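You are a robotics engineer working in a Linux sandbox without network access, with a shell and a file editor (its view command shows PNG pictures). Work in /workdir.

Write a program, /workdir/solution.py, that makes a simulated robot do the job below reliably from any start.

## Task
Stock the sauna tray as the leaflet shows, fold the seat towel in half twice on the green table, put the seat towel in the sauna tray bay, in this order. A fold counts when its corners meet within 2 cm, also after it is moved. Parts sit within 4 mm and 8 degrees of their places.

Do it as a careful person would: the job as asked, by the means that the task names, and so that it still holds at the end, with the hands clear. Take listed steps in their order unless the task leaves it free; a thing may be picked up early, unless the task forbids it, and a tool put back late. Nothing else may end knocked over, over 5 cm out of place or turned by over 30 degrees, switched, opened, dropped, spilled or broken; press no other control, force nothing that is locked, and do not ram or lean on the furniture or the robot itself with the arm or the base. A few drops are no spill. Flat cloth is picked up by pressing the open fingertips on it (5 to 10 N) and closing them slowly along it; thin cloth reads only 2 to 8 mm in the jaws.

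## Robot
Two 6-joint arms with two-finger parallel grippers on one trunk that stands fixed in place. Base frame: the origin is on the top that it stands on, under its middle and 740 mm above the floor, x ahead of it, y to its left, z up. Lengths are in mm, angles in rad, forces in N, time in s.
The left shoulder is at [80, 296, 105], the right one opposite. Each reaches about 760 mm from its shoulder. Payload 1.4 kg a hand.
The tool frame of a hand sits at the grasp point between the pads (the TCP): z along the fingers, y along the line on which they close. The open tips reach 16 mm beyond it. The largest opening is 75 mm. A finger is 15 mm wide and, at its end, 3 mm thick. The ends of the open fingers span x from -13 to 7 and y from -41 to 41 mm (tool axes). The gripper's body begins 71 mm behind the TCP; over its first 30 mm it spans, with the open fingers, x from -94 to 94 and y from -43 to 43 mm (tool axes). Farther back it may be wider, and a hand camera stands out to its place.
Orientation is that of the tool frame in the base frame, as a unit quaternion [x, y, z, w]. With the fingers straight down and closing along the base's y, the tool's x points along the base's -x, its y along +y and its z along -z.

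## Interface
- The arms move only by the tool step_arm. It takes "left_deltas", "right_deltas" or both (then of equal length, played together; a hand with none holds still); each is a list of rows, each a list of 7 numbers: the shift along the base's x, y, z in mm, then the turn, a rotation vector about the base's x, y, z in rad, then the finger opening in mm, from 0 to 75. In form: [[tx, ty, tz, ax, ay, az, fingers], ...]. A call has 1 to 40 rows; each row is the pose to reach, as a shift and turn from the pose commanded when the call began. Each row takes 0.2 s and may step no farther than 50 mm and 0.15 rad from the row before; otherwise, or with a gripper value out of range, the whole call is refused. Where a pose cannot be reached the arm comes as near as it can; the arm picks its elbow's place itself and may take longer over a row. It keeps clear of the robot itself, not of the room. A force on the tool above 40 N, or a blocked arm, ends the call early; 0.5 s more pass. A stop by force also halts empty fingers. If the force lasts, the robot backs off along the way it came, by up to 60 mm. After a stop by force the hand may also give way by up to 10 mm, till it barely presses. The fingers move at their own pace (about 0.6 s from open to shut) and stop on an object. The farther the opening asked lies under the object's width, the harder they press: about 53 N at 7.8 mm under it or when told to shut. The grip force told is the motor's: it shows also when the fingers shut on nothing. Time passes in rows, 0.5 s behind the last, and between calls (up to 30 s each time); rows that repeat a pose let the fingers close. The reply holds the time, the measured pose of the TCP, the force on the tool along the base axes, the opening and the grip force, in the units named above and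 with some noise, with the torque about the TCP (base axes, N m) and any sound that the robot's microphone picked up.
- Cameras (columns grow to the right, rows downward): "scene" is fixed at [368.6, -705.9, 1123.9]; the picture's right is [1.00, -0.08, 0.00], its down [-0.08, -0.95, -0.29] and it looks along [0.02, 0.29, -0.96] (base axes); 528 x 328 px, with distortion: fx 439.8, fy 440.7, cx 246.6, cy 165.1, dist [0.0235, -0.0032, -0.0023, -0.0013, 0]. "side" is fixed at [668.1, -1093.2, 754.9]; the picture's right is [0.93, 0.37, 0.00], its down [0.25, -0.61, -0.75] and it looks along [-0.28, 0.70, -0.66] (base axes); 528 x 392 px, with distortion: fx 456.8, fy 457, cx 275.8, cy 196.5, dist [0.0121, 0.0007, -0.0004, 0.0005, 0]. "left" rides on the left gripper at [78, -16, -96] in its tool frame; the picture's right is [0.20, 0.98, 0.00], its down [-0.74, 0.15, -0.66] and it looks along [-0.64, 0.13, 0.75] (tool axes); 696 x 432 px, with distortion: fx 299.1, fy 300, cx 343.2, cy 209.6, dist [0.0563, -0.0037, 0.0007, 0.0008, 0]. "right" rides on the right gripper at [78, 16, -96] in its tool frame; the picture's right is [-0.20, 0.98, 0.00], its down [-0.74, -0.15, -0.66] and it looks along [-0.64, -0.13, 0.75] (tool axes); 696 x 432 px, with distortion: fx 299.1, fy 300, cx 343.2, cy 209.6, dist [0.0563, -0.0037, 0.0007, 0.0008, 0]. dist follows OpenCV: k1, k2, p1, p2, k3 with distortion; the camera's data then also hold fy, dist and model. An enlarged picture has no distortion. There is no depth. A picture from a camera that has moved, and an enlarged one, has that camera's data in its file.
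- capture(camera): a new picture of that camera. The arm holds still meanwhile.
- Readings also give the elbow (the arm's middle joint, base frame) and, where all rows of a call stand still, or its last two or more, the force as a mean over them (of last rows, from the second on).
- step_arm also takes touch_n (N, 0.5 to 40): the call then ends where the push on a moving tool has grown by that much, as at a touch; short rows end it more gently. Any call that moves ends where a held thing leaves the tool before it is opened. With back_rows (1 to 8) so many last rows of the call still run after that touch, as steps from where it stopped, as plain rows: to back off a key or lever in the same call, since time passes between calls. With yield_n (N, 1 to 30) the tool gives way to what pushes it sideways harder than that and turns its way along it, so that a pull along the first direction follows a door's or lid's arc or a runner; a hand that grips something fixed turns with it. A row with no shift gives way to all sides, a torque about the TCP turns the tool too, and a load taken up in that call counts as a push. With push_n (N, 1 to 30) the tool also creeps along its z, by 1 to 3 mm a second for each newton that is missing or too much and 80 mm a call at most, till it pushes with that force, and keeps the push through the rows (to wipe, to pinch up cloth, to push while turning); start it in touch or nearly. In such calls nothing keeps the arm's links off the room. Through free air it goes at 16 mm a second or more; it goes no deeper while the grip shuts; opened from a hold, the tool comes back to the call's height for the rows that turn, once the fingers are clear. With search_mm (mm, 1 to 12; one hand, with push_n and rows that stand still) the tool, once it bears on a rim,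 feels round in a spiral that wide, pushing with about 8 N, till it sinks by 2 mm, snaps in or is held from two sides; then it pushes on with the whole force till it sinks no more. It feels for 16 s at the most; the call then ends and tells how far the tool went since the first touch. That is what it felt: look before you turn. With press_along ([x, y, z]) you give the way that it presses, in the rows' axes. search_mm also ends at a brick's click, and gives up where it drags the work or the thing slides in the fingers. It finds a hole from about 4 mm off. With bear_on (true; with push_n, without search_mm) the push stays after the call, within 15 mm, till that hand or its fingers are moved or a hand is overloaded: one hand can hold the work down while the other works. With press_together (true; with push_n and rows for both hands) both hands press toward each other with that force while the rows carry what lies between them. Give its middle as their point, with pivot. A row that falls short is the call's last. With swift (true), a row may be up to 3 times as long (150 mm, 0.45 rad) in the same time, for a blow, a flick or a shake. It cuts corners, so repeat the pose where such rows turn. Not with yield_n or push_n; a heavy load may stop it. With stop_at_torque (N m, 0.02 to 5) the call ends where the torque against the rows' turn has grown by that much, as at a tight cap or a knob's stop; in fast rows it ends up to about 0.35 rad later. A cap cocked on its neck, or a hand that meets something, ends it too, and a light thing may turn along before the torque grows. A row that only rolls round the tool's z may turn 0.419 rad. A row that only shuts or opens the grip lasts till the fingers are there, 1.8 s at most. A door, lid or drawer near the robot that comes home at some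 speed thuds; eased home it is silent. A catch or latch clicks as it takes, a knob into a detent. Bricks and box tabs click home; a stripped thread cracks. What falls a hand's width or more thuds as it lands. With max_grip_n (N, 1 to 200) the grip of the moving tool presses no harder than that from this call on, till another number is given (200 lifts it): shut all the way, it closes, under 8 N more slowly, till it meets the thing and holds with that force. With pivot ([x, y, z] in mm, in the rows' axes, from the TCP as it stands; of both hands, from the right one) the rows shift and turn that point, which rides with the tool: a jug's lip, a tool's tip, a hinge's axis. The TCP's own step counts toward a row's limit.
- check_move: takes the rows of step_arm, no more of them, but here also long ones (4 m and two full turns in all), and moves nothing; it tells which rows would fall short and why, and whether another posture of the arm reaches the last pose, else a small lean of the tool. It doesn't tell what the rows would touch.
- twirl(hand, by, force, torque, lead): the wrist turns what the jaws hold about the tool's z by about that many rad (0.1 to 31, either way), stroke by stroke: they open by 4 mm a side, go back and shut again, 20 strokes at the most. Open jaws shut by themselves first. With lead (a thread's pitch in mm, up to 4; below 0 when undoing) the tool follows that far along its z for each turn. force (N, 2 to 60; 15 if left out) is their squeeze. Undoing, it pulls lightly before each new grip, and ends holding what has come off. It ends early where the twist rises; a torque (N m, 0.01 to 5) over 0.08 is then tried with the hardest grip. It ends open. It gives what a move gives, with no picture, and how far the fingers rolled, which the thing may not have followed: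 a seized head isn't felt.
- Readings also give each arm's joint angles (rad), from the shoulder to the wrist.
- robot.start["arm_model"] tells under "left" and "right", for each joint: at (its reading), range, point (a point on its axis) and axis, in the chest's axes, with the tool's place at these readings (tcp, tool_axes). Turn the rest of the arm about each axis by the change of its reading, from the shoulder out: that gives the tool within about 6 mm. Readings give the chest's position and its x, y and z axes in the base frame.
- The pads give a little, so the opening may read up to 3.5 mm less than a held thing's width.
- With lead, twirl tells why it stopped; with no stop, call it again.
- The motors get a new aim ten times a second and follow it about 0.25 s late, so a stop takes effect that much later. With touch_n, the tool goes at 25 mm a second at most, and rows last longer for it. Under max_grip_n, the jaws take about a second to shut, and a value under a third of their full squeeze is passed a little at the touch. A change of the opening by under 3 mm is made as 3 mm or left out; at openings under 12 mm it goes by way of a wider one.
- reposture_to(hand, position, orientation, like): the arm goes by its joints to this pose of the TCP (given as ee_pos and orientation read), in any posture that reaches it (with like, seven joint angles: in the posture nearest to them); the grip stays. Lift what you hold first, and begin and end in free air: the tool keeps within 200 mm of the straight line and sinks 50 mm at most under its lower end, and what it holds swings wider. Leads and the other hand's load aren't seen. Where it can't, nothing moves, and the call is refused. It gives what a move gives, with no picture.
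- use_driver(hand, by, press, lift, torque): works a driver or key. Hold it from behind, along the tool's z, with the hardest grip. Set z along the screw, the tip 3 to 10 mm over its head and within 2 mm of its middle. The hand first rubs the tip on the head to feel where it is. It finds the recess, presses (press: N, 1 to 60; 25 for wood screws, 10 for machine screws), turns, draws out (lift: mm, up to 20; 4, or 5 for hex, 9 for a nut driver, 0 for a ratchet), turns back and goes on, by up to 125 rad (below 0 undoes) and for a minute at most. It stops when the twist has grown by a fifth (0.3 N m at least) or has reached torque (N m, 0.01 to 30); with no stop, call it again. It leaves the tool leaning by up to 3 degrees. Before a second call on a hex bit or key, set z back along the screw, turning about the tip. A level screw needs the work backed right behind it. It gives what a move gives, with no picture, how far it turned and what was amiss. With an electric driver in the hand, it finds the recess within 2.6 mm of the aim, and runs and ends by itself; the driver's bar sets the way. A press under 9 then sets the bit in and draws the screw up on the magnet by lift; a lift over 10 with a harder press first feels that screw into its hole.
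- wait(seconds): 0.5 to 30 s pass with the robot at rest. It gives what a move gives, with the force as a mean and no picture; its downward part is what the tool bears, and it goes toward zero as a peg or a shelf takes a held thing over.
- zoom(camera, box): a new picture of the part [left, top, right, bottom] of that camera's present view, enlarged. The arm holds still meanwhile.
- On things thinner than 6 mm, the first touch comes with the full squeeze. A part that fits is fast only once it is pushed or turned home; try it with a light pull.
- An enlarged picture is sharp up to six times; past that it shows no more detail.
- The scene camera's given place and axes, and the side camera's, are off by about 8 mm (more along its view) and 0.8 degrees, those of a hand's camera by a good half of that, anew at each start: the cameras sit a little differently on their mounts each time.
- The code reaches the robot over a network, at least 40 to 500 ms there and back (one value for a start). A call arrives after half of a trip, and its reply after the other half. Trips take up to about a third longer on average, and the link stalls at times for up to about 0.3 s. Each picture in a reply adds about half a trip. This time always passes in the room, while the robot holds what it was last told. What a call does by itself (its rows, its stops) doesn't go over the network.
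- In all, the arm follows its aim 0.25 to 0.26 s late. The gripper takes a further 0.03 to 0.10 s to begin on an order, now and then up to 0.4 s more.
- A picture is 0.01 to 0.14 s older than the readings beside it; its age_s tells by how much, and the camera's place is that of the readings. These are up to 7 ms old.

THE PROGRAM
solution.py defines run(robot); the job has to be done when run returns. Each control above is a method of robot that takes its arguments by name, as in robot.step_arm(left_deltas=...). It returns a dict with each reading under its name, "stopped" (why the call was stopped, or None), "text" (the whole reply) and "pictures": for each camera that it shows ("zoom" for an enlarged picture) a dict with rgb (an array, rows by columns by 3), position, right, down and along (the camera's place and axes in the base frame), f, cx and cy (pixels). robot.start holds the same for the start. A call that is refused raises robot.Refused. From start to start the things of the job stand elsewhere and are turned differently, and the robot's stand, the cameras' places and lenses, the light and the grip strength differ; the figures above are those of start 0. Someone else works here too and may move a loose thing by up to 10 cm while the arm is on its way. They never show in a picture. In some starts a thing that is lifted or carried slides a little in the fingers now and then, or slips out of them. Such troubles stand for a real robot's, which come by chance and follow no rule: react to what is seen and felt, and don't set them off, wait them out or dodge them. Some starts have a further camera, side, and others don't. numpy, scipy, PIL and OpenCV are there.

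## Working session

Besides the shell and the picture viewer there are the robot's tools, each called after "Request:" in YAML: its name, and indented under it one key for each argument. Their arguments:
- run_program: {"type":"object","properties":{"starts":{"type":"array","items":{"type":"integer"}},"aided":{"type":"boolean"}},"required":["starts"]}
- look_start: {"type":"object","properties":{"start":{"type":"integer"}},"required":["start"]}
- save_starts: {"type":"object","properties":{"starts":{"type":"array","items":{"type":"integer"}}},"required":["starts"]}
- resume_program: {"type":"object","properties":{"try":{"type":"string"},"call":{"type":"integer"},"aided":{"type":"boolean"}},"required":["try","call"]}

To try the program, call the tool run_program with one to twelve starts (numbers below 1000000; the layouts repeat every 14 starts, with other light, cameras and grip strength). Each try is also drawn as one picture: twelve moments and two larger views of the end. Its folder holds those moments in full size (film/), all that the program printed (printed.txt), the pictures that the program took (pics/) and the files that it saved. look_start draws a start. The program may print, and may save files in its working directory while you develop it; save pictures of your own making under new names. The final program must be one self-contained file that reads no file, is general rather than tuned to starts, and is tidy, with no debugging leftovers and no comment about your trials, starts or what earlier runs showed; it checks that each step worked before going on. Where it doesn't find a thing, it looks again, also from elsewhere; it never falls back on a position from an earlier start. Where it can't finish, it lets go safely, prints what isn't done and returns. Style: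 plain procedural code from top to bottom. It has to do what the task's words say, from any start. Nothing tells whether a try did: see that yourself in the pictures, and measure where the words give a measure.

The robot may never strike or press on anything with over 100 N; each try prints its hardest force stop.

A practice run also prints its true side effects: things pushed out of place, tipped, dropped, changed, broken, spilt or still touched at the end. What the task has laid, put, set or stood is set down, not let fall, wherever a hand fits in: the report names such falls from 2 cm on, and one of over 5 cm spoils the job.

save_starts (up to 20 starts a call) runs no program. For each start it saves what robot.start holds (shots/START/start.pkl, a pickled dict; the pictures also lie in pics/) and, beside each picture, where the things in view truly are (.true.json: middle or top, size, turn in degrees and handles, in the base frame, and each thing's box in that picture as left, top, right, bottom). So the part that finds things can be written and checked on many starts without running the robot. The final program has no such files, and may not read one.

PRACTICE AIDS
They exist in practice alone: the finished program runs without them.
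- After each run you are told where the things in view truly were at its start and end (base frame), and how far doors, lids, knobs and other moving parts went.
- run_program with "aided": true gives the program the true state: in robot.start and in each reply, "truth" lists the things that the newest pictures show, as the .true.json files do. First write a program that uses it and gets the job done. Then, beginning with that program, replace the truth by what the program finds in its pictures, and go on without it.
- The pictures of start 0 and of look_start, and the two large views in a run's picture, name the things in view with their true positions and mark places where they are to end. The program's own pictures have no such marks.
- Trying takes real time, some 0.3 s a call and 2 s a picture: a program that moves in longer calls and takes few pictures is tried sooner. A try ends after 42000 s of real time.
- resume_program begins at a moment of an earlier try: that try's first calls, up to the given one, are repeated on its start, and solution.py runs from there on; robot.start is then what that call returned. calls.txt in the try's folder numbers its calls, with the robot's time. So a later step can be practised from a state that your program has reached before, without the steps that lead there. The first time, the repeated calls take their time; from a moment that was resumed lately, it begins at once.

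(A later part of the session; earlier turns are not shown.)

```bash
cd /workdir && cat dev/src/60_survey.py dev/src/90_cloth.py dev/src/99_run.py dev/t29.py dev/hooks.py
```

```text
# ---------------------------------------------------------------- finding things

PARKED = {"right": np.array([-2.3, -0.2, 1.4, 1.0, 1.57, 0.0]), "left": np.array([0.9, -0.75, 1.9, 1.3, 1.57, 0.0])}
HEADINGS = np.arange(24) * np.pi / 12


def level(pose):
    """The pose set upright on the table."""
    return shift(pose[0, 3], pose[1, 3], 0) @ turn(2, heading(pose[:3, 0]))


def middle_of(thing, pose):
    return apply(pose, np.array([[0, 0, thing.size[2] / 2]]))[..., 0, :]


def around(thing, pose, margin):
    """The corners of a box that encloses the thing with a margin."""
    return apply(pose, grid([-1, 1], [-1, 1], [-1, 1]) * (thing.size / 2 + margin) + [0, 0, thing.size[2] / 2])


def resting_doubt(thing, pose, sideways, yaw):
    return doubt_about(pose, shift(*middle_of(thing, pose)), (sideways, sideways, 0.8), (0.006, 0.006, yaw))


def distinct(thing, poses, scores, spacing, count):
    """The best few of the poses that differ from one another by the spacing or more."""
    poses, chosen = poses[np.argsort(-scores)], []
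    while len(poses) and len(chosen) < count:
        chosen.append(poses[0])
        poses = poses[norm(around(thing, poses, 0) - around(thing, poses[0], 0), axis=2).max(1) > spacing]
    return chosen


def merit(found):
    return found.colour + found.share


def hide_parts(job, view, behind=None):
    """Mask the known parts, or only those that stand nearer to the camera than the given pose."""
    covered = SimpleNamespace(**vars(view))
    covered.hidden = view.hidden.copy()
    for name, pose in job.poses.items():
        if behind is None or norm((pose - view.pose)[:2, 3]) < norm((behind - view.pose)[:2, 3]) - 1:
            for piece in PARTS[name].pieces:
                hide(covered, apply(pose, piece))
    return covered


def find_tray(job):
    """The tray's pose as the scene camera sees it."""
    view = look(job, "scene")
    centre = unproject(view, cv2.minMaxLoc(cv2.GaussianBlur(likeness(view, "tray"), (0, 0), 20))[3], 0)
    x, y, yaw = grid(np.arange(-75, 76, 15), np.arange(-75, 76, 15), HEADINGS).T
    poses = shift(centre[0] + x, centre[1] + y, 0) @ turn(2, yaw)
    pose = poses[colour_scores(view, TRAY, poses, 3).argmax()]
    view = hide_parts(job, look(job, "scene", around(TRAY, pose, 40)))
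    found = locate(view, TRAY, pose, doubt_about(pose, view.pose, 6, 0.012) + resting_doubt(TRAY, pose, 12, 0.08))
    if found.share < 0.55:
        raise Trouble("the tray is not to be seen")
    return found.pose


def note_room(job, view):
    """Add what the view shows of the table's top and of the wall at its edge."""
    green = cv2.morphologyEx(np.uint8((likeness(view, "table") > 0.6) & (view.hidden == 0)), cv2.MORPH_OPEN, np.ones((7, 7)))
    wall = cv2.morphologyEx(np.uint8(likeness(view, "wall") > 0.7) & np.uint8(view.colour[..., 0] > 0.68), cv2.MORPH_OPEN, np.ones((3, 3)))
    pixels = np.argwhere(green - cv2.erode(green, None))[:, ::-1]
    points = unproject(view, pixels, 0)[:, :2]
    close = (norm(points, axis=1) < 1300) & (norm(points - view.pose[:2, 3], axis=1) < 2.5 * view.pose[2, 3])
    walled = cv2.dilate(wall, np.ones((15, 15)))[pixels[:, 1], pixels[:, 0]] > 0
    job.table = cv2.convexHull(np.vstack([job.table, points[close]]).astype(np.float32))[:, 0]
    job.wall_foot = np.vstack([job.wall_foot, points[close & walled & (norm(points, axis=1) < 850)]])
    if len(job.wall_foot) > 30:
        foot = np.unique(np.round(job.wall_foot / 5), axis=0) * 5
        a, b = foot[np.random.default_rng(0).integers(len(foot), size=(2, 200))]
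        across = unit(b - a + 0.1)[:, ::-1] * [1, -1]
        near = abs(foot @ across.T - (a * across).sum(1)) < 10
        dx, dy, x, y = cv2.fitLine(np.float32(foot[near[:, near.sum(0).argmax()]]), cv2.DIST_L2, 0, 0.01, 0.01)[:, 0]
        along = np.array([dx, dy]) * np.sign(dx * y - dy * x)
        job.fixtures["wall"] = solid(shift(x, y, -100) @ turn(2, heading(along)) @ shift(0, 200, 0), (4000, 400, 2000))


def on_table(job, points):
    """How far inside the table's known top the points lie."""
    outward = unit(np.roll(job.table, -1, 0) - job.table)[:, ::-1] * [1, -1]
    return ((job.table * outward).sum(1) - points[..., :2] @ outward.T).min(-1)


def find_leaflet(job, view):
    x, y, yaw = grid(np.arange(-200, 1100, 30), np.arange(-900, 900, 30), HEADINGS).T
    poses = shift(x, y, 0) @ turn(2, yaw) @ turn(0, LEAFLET_LEAN)
    white = sample(cv2.blur(likeness(view, "paper"), (25, 25)), project(view, middle_of(LEAFLET, poses))[:, None])[:, 0]
    facing = (unit(poses[:, :2, 3] - job.tray[:2, 3]) * unit(poses[:, :2, 1])).sum(1)
    poses = poses[(white > 0.3) & (on_table(job, poses[:, :2, 3]) > 0) & (facing > 0.3)]
    found = max((locate(view, LEAFLET, pose, resting_doubt(LEAFLET, pose, 15, 0.1))
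                 for pose in distinct(LEAFLET, poses, colour_scores(view, LEAFLET, poses, 2), 60, 4)), key=merit, default=None)
    if not found or found.colour < 0.3:
        raise Trouble("the leaflet is not to be seen")
    job.leaflet = found.pose
    job.fixtures["leaflet"] = solid(found.pose @ shift(0, 40, -30), LEAFLET.size + [0, 80, 30])


def stances(part):
    """The ways in which a part can stand or lie with its middle over the origin."""
    lying = [turn(0, np.pi / 2) @ turn(2, k * np.pi / 2) for k in range(1 if part.round else 4 // len(part.turns))]
    poses = [turn(2, HEADINGS[:24 // len(part.turns)])]
    for T in lying:
        poses.append(shift(0, 0, abs(T[2, :3]) @ part.size / 2) @ turn(2, HEADINGS) @ T @ shift(0, 0, -part.size[2] / 2))
    return np.vstack(poses)


def candidates(job, view, name, places):
    """Likely poses of a part at some of these places, and their scores."""
    part = PARTS[name]
    places = np.c_[places[:, :2], ground(job, places)]
    others = [part_solid(other, pose) for other, pose in job.poses.items() if other != name] + list(job.fixtures.values())
    places = places[distance(np.c_[places + [0, 0, 9], np.zeros(len(places))][:, None], others) > 8]
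    alike = np.max([likeness(view, list(COLOURS)[int(i)]) for i in set(part.skin[:, 7])], 0) * (1 - view.hidden)
    poses = (shift(*places.T)[:, None] @ stances(part)).reshape(-1, 4, 4)
    poses = poses[sample(cv2.blur(alike, (3, 3)), project(view, middle_of(part, poses))[:, None])[:, 0] > 0.4]
    poses = poses[np.argsort(-colour_scores(view, part, poses, 8))[:1200]]
    return poses, colour_scores(view, part, poses) + 0.05 * (poses[:, 2, 2] > 0.5)


def places_round(point, reach, step):
    offsets = np.arange(-reach, reach + 1, step)
    return grid(point[0] + offsets, point[1] + offsets, [0])


def find_near(job, view, name, point, reach):
    """The best sighting of a part within reach of a point, or None."""
    part = PARTS[name]
    poses, scores = candidates(job, view, name, places_round(point, reach, 4 if reach < 30 else 8))
    sightings = [locate(view, part, pose, resting_doubt(part, pose, 3, 0.12)) for pose in distinct(part, poses, scores, 12, 4)]
    return max(sightings, key=merit, default=None)


def find_parts(job, camera):
    """Look all over the table for the parts whose places are not known; a doubtful sighting is kept as a hint."""
    places = places_round((400, -200), 650, 8)
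    places = places[(on_table(job, places) > 0) & (norm(places - arm_foot("right"), axis=1) < 720)]
    whole = hide_parts(job, look(job, camera))
    places = places[norm(places - whole.pose[:3, 3], axis=1) < 2.2 * whole.pose[2, 3]]
    pixels = project(whole, places + [0, 0, 20])
    busy = sample(likeness(whole, "table") + whole.hidden, pixels[:, None], 1)[:, 0] < 0.3
    busy &= distance(np.c_[places + [0, 0, 20], np.zeros(len(places))][:, None], list(job.fixtures.values())) > 0
    tile_size = whole.size / (4.5 if camera == "scene" else 2)
    tiles, views = np.floor(pixels / tile_size), []
    for tile in np.unique(tiles[busy], axis=0):
        if (tiles[busy] == tile).all(1).sum() > 3:
            view = look(job, camera, unproject(whole, (tile + grid([-0.3, 1.3], [-0.3, 1.3])) * tile_size, 20))
            hide(view, around(LEAFLET, job.leaflet, 5))
            views.append((view, places[(tiles == tile).all(1)]))
    for name in reversed(PARTS):
        if name in job.poses or not views:
            continue
        part, best, best_score = PARTS[name], None, 0
        poses, scores = map(np.concatenate, zip(*[candidates(job, view, name, spots) for view, spots in views]))
        for pose in distinct(part, poses, scores, 1.2 * part.size[2], 7):
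            close = hide_parts(job, look(job, camera, around(part, pose, 30)), pose)
            found = find_near(job, close, name, middle_of(part, pose), 16)
            score = merit(found) - 0.12 * (ground(job, middle_of(part, found.pose)) > 0) if found else 0
            if score > best_score:
                best, best_score = found.pose, score
            if best_score > 1.18:
                break
        if best_score > 1.0:
            job.poses[name] = best
        elif best_score > 0.7 and camera == "scene":
            job.hints.append(middle_of(part, best))


def towel_mask(job, view):
    """The pixels of the towel: the patch of beige and blue on the table that has the most blue in it."""
    view = hide_parts(job, view)
    hide(view, around(TRAY, job.tray, 3))
    hide(view, around(LEAFLET, job.leaflet, 12))
    red, blue, light = cv2.split(view.colour)
    ground = unproject(view, np.dstack(np.meshgrid(*map(np.arange, view.size)))[::4, ::4], 0)
    inside = cv2.resize(np.float32(on_table(job, ground)), view.hidden.shape[::-1]) > 0
    cloth = (red + blue > 0.17 - 0.15 * np.minimum(light, 0)) & (light > -0.85) & inside & (view.hidden == 0)
    size = 2 * int(1.5 * view.scale) + 3
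    count, labels = cv2.connectedComponents(cv2.morphologyEx(np.uint8(cloth), cv2.MORPH_OPEN, np.ones((size, size))))
    stripes = np.bincount(labels.ravel(), (np.clip(blue - red - 0.1, 0, 0.3) * (labels > 0)).ravel(), count)
    if stripes.max() < 30 * view.scale ** 2:
        raise Trouble("the towel is not to be seen")
    outlines = cv2.findContours(np.uint8(labels == stripes.argmax()), cv2.RETR_EXTERNAL, cv2.CHAIN_APPROX_NONE)[0]
    return cv2.fillPoly(np.zeros_like(view.hidden), outlines, 1)


def see_towel(job, camera):
    """An enlarged view of the towel, and its pixels in it."""
    view = look(job, camera)
    points = unproject(view, np.argwhere(towel_mask(job, view))[:, ::-1], 0)
    view = look(job, camera, grid(*zip(points.min(0) - [70, 70, 0], points.max(0) + [70, 70, 0])))
    return view, towel_mask(job, view)


def note_towel(job):
    """Note the heap of the towel as a thing to keep clear of."""
    view, mask = see_towel(job, "scene")
    points = unproject(view, np.argwhere(mask)[:, ::-1], 20)
    (x, y), size, degrees = cv2.minAreaRect(np.float32(points[:, :2]))
    job.towel = solid(shift(x, y, 0) @ turn(2, np.radians(degrees)), (size[0] - 15, size[1] - 15, 50), min(size) / 2 - 8)


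def fit_arm(job, hand, sightings, tray_spread):
    """Fit the arm's errors, and the tray's place within its spread, to the hand camera's sightings of the tray."""
    q, seen, weights = (np.array(column) for column in zip(*sightings))
    arm, spread = job.arms[hand], np.r_[ERROR_SPREAD, tray_spread]

    def misfit(x):
        arm.errors, (dx, dy, yaw) = np.split(x * spread, [15])
        tray = job.tray @ shift(dx, dy, 0) @ turn(2, yaw)
        off = (weights @ to_vector(inv(tray) @ true_links(job, hand, q)[3] @ mount(job, hand) @ seen)[..., None])[..., 0]
        return np.r_[(off / (1 + (off ** 2).sum(1, keepdims=True) / 20) ** 0.25).ravel(), x]

    result = least_squares(misfit, np.zeros(18))
    good = norm(misfit(result.x)[:-18].reshape(-1, 6), axis=1) < 4.5
    dx, dy, yaw = result.x[15:] * tray_spread
    return job.tray @ shift(dx, dy, 0) @ turn(2, yaw), good.sum()


def calibrate(job, hand, near, far, tray_spread):
    """Learn where the hand truly is by looking at the tray from many sides. Gives the tray's pose that fits best."""
    postures = viewpoints(job, hand, apply(job.tray, np.array([[0, -50, 30]]))[0], near, far)
    chosen = [nearest(postures, joints_now(job, hand))]
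    while len(chosen) < 9:
        chosen.append(postures[norm(postures[:, None] - chosen, axis=2).min(1).argmax()])
    sightings, tray, good = [], job.tray, 0
    while chosen:
        travel(job, hand, chosen.pop(norm(chosen - joints_now(job, hand), axis=1).argmin()), 75)
        view = hide_parts(job, look(job, hand, around(TRAY, tray, 60)))
        found = locate(view, TRAY, tray, doubt_about(tray, view.pose, *((12, 0.055) if good < 4 else (6, 0.015))))
        if found.share > 0.55:
            doubt = 4 * inv(found.information + 1e-6 * np.eye(6)) + doubt_about(tray, view.pose, 0.7, 0.002)
            sightings.append((joints_now(job, hand), inv(view.pose) @ found.pose, inv(np.linalg.cholesky(doubt))))
            tray, good = fit_arm(job, hand, sightings, np.array(tray_spread))
    if good < 6:
        raise Trouble(f"the {hand} camera's views of the tray do not agree")
    return tray


def shift_world(job, change):
    """Correct all that the scene camera has found by the same small move."""
    job.tray, job.leaflet, job.scene_pose = change @ [job.tray, job.leaflet, job.scene_pose]
    job.poses = {name: change @ pose for name, pose in job.poses.items()}
    job.table, job.wall_foot = (points @ change[:2, :2].T + change[:2, 3] for points in (job.table, job.wall_foot))
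    for name, thing in dict(job.fixtures, towel=job.towel).items():
        if name not in ("trunk", "mast"):
            thing.inverse = np.float32(thing.inverse @ inv(change))


def survey(job):
    """Find tray, room and parts with the scene camera; the tray then serves to correct that camera's pose."""
    seen = find_tray(job)
    job.tray = level(seen)
    job.scene_pose = job.tray @ inv(seen) @ job.scene_pose
    job.table, job.wall_foot = np.zeros((0, 2)), np.zeros((0, 2))
    view = look(job, "scene")
    note_room(job, view)
    find_leaflet(job, view)
    find_parts(job, "scene")
    note_towel(job)


def begin(robot):
    job = SimpleNamespace(robot=robot, reading=robot.start, arms={}, cameras={}, poses={}, fixtures={},
                          stocked=[], barred=[], hints=[], load=None, towel=None, rng=np.random.default_rng(0))
    for camera in ("scene", *SIDE):
        job.cameras[camera] = make_view(robot.capture(camera=camera)["pictures"][camera])
    job.scene_pose = job.cameras["scene"].pose
    for hand in SIDE:
        given = inv(links(hand, joints_now(job, hand))[3]) @ job.cameras[hand].pose
        job.arms[hand] = SimpleNamespace(errors=np.zeros(15), mount=given, opening=75.0)
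    job.fixtures.update(trunk=solid(np.eye(4), (110, 110, 110), 55), mast=solid(np.eye(4), (60, 60, 2000), 30))
    return job


def rise(job, hand):
    """Lift the hand straight out of the things on the table, tipping it forward to reach that high."""
    tool = tool_now(job, hand)
    outward = turn(2, heading(tool[:3, 3] - arm_foot(hand)))
    lifted = outward @ turn(1, -0.9) @ inv(outward) @ tool
    lifted[:3, 3] = tool[:3, 3] + [0, 0, 150]
    follow(job, {hand: straight(job, hand, lifted)})


# ---------------------------------------------------------------- handling cloth

TOWEL_SIDE, TIP_LENGTH, PINCH_OPENING = 340.0, 16.0, 50.0
OTHER = {"left": "right", "right": "left"}


def upright(points, closing):
    """Tool poses with the fingers straight down, closing along a heading."""
    return tool_at(points, np.asarray(closing) - np.pi / 2, 0)


def within_reach(job, hand, poses, leans=np.arange(0, 1.8, 0.02)):
    """Joint readings for the poses, each tipped outward as far as it takes to reach it."""
    places = poses[..., None, :3, 3]
    outward = shift(*np.moveaxis(places, -1, 0)) @ turn(2, heading(places - arm_foot(hand)))
    q = joints_for(job, hand, outward @ turn(1, -leans) @ inv(outward) @ poses[..., None, :, :])
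    first = np.minimum(joint_room(q), 0.08).argmax(-1)
    return np.take_along_axis(q, first[..., None, None], -2)[..., 0, :]


def best_frame(job, stops, cloth):
    """The frame on the table in which the hands have most room at their stops and the cloth lies clear.

    A stop is a point and the heading along which the fingers close; cloth is a rectangle's two ranges.
    Gives the frame and, for each hand, whether its fingers are best the other way round (0 or pi).
    """
    x, y, yaw = grid(np.arange(60, 520, 20), np.arange(-460, 340, 20), np.arange(48) * np.pi / 24).T
    frames = shift(x, y, 0) @ turn(2, yaw)
    patch = apply(frames, grid(np.linspace(*cloth[0], 6), np.linspace(*cloth[1], 6), [20]))
    feet = [solid(shift(*arm_foot(hand)[:2], 0), (130, 130, 110), 65) for hand in SIDE]
    solids = solids_but(job, "towel")
    room = np.minimum(distance(np.insert(patch, 3, 0, -1), solids + feet), on_table(job, patch).min(1))
    kept = np.argsort(-room)[:1500]
    frames, yaw, room, flips = frames[kept], yaw[kept], room[kept], {}
    for hand, rows in stops.items():
        rows = np.array(rows, float)
        poses = upright(apply(frames, rows[:, :3]), yaw[:, None] + rows[:, 3] + np.array([0, np.pi])[:, None, None])
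        q = within_reach(job, hand, poses, np.arange(0, 1.8, 0.1))
        tipped_low = np.where(rows[:, 2] < 30, 60 * (true_links(job, hand, np.nan_to_num(q))[3][..., 2, 2] + 1) ** 0.5, 0)
        each = np.minimum(40, own_clearance(job, hand, q + [0, 0, 0, 0, 0, 0], 30, solids)) - tipped_low
        flips[hand], room = np.pi * each.min(-1).argmax(0), np.minimum(room, each.min(-1).max(0)) + 0.05 * each.mean(-1).max(0)
    best = room.argmax()
    return frames[best], {hand: flip[best] for hand, flip in flips.items()}, room[best]


# ---------------------------------------------------------------- the job

def prepare(job):
    """Clear the scene camera's view, find everything, and learn the right arm's errors."""
    if tool_now(job, "right")[1, 3] > -450:
        rise(job, "right")
    follow(job, {"right": np.array([joints_now(job, "right"), PARKED["right"]])})
    survey(job)
    shift_world(job, calibrate(job, "right", 280, 420, (15, 15, 0.015)) @ inv(job.tray))


def run(robot):
    job = begin(robot)
    prepare(job)
    for name in PARTS:
        stock(job, name)
exec(open('dev/load.py').read())
def own_clearance(job,hand,q,opening,solids):
    upper, fore, wrist, tool = true_links(job, hand, np.nan_to_num(q))
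    fingers = moved(tool, np.vstack(hand_spheres(hand, opening))[::2])
    arm = np.concatenate([moved(fore, LINK_SPHERES[1]), moved(wrist, LINK_SPHERES[2])], -2)
    base = moved(upper, LINK_SPHERES[0])
    whole = np.concatenate([fingers, arm, base], -2)
    return np.min([distance(whole,solids),apart(fingers, base[..., LINK_SPHERES[0][:, 2] < 180, :])+10,apart(fingers, moved(shift(*arm_foot(hand)), FOOT_SPHERES))+10,400*joint_room(q)],0)
for s in (0,8):
    job=truth_job(s); job.poses={n:pocket_pose(job,n) for n in PARTS}
    def show(name,stops,cloth):
        t=time.time(); F,fl,room=best_frame(job,stops,cloth)
        print(name,'room %.0f'%room,'yaw %.0f'%np.degrees(heading(F[:3,0])),{h:(apply(F,np.array(r)[:,:3])[:,:2].round().astype(int).tolist(),int(fl[h])) for h,r in stops.items()},'%.1fs'%(time.time()-t))
    for h in SIDE: show('drag '+h,{h:[(-60,0,490,0),(200,0,260,0),(455,0,45,0)],OTHER[h]:[(10,0,16,0),(80,0,16,0)]},((-80,455),(-100,100)))
    for sg in (1,-1):
        show('tri %d'%sg,{h:[(-40,y,320,0),(130,y,170,0),(270,y,40,0)] for h,y in (('left',205*sg),('right',-205*sg))},((-40,270),(-170,170)))
        show('lay %d'%sg,{h:[(-30,y,380,0),(170,y,190,0),(325,y,18,0),(15,y,16,0)] for h,y in (('left',150*sg),('right',-150*sg))},((-30,340),(-170,170)))


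# ================= dev hooks
import pickle as _pk, time as _tm, traceback as _tb, functools as _ft
_NAMES={'pumice stone':'pumice stone','nail brush':'nail brush','soap':'tar soap bar','sand timer':'sauna sand timer','tar bottle':'tar shampoo bottle','birch bottle':'birch scent bottle','honey bottle':'sauna honey bottle','lotion bottle':'lotion bottle'}
_D=SimpleNamespace(calls=[],events=[],truth={},fresh={},job=None,t=0,lines=[],states={})
def _f(x,n=1): return ' '.join(('%%.%df'%n)%v for v in np.ravel(x))
def _log(*a):
    s='%d t%.0f '%(len(_D.calls),_D.t)+' '.join(map(str,a)); _D.lines.append(s)
class _Robot:
    def __init__(s,robot): s.robot=robot; s.start=robot.start; s.Refused=robot.Refused
    def __getattr__(s,name):
        def call(**kw):
            r=getattr(s.robot,name)(**kw)
            keep={k:v for k,v in r.items() if k!='pictures'}
            keep['pictures']={c:{k:v for k,v in p.items() if k!='rgb'} for c,p in (r.get('pictures') or {}).items()}
            _D.calls.append((name,kw,keep)); _D.t=r.get('t',_D.t)
            if r.get('truth') is not None and r.get('pictures'):
                _D.fresh={t['name']:t for t in r['truth']}; _D.truth.update(_D.fresh)
            if name=='step_arm':
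                opts={k:v for k,v in kw.items() if 'deltas' not in k and k!='press_along'}
                for h in SIDE:
                    if h+'_deltas' in kw:
                        _log('  step',h[0],len(kw[h+'_deltas']),'d',_f(kw[h+'_deltas'][-1][:3]),'at',_f(r[h+'_ee_pos'],0),'F',_f(r[h+'_force'],0),'gap',r[h+'_finger_gap'],r[h+'_grasp_force'],opts or '',(r['stopped'] or '')[:90])
            return r
        return call
def _name(thing): return 'tray' if thing is TRAY else 'leaflet' if thing is LEAFLET else [n for n,p in PARTS.items() if p is thing][0]
def _wrap(name,after=None,before=None):
    f=globals()[name]
    def g(*a,**k):
        if before: before(*a,**k)
        r=f(*a,**k)
        if after: after(r,*a,**k)
        return r
    globals()[name]=g
def _after_look(v,job,camera,points=None): v.call=len(_D.calls); v.camera=camera; _D.events.append(('look',v.call,camera,v.pose.copy(),v.scale,np.packbits(v.hidden)))
def _after_locate(r,view,thing,expected,doubt):
    n=_name(thing); t=_D.fresh.get(_NAMES.get(n,'sauna tray' if n=='tray' else '')); err=''
    if t: err='err '+_f(middle_of(thing,r.pose)-t['centre'])
    d=to_vector(inv(expected)@r.pose)
    _D.events.append(('locate',view.call,n,expected,doubt,r,np.packbits(view.hidden),view.floor))
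    _log('  locate',view.call,view.camera,n,'col %.2f share %.2f'%(r.colour,r.share),'moved',_f(d[:3]),'|',_f(np.degrees(d[3:])),err)
_wrap('look',_after_look); _wrap('locate',_after_locate)
def _after_fit(r,job,hand,s,spread): _log(' fit',hand,r[1],len(s),_f(np.degrees(job.arms[hand].errors[:6])),'|',_f(job.arms[hand].errors[6:12]),'tray',_f(r[0][:2,3]))
_wrap('fit_arm',_after_fit)
def _after_plan(p,job,name):
    G=p.grasp; _log('PLAN',p.name,'pocket' if p.pocket else 'relay','%.0f t%d h%d w%d'%(p.score,np.degrees(np.arctan2(-G[2,0],-G[2,2])),G[2,3],p.width))
_wrap('plan_step',_after_plan)
def _after_tray(r,job):
    _D.events.append(('tray',len(_D.calls),r)); name=job.load and job.load.name
    if name: _log(' tray',_f((r-job.tray)[:3,3]),'foot',_f((inv(r@shift(*PARTS[name].pocket,30))@load_pose(job))[:3,3]),'tilt',_f(np.degrees(to_vector(inv(r)@load_pose(job))[3:])))
_wrap('see_tray',_after_tray)
def _before_held(job,*a,**k): _D.held=job.load.held.copy()
def _after_held(view,job,*a,**k):
    view=SimpleNamespace(call=len(_D.calls))
    name=job.load.name; pose=load_pose(job); t=_D.fresh.get(_NAMES[name]); d=to_vector(job.load.held@inv(_D.held))
    _D.events.append(('locate',view.call,name,tool_now(job,'right')@_D.held,None,SimpleNamespace(pose=pose)))
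    _log('  held',view.call,name,'moved',_f(d[:3]),'|',_f(np.degrees(d[3:])),'err',_f(middle_of(PARTS[name],pose)-t['centre']) if t else '')
_wrap('see_load',_after_held,_before_held)
_D.tip=None
def _before_tip(job,seat,side): _D.tip=job.tray@seat; _D.trace=[]; _D.held0=job.load.held.copy()
def _after_tip(r,job,seat,side):
    _log('TIP',job.load.name,_f(side[:2]),'depth %.1f'%r,'dz %.1f'%((load_pose(job)-tool_now(job,'right')@_D.held0)[2,3]),'|'.join(_D.trace[-4:])); _D.tip=None
_wrap('tip_in',_after_tip,_before_tip)
def _after_play(r,job,*a,**k):
    if _D.tip is not None and job.load: _D.trace.append(_f((inv(_D.tip)@load_pose(job))[:3,3]*[1,1,-1]+[0,0,25],0)+' F%.0f'%job.reading['right_force'][2]+('*' if r else ''))
_wrap('play',_after_play)
_wrap('seat_merits',lambda r,job,view,name:_log('seated',name,_f(r,2)))
_print=print
def print(*a): _log('SAY',*a); _print(*a)
def _snap(label):
    def f(job,*a,**k):
        _log(label.upper(),*[x for x in a if isinstance(x,str)])
        _D.states[len(_D.calls),label]=_pk.dumps({k:v for k,v in vars(job).items() if k not in('robot','cameras','reading')})
    return f
for _n in ('survey','calibrate','stock','look_over','take','set_down','insert','let_go','find_parts','recover'): _wrap(_n,before=_snap(_n))
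_wrap('begin',lambda job,robot: setattr(_D,'job',job))
def _resume(robot,folder,n):
    rec=_pk.load(open('/workdir/runs/'+folder+'/rec.pkl','rb'))
    key=[k for k in rec['states'] if k[0]<=n][-1]
    job=SimpleNamespace(**_pk.loads(rec['states'][key])); job.robot=robot; _D.job=job
    job.cameras={c:make_view(robot.capture(camera=c)['pictures'][c]) for c in ('scene','left','right')}
    job.reading=robot.wait(seconds=0.5)
    return job
_run=globals().get('_main',run)
def run(robot):
    t0=_tm.process_time()
    try: _run(_Robot(robot))
    except Exception:
        _log('CRASH',' < '.join(l.strip().replace('File "solution.py", line ','') for l in _tb.format_exc().split('\n')[::-1] if l and (', line' in l or l[0]!=' ') and ' in g' not in l)); _print(_tb.format_exc().strip().split('\n')[-1])
    _log('END cpu %.0f'%(_tm.process_time()-t0),len(_D.job.stocked)); _print(_D.lines[-1])
    open('log.txt','w').write('\n'.join(_D.lines)+'\n')
    _pk.dump({'start':{k:v for k,v in robot.start.items() if k!='pictures'},'calls':_D.calls,'events':_D.events,'states':_D.states},open('rec.pkl','wb'))
```

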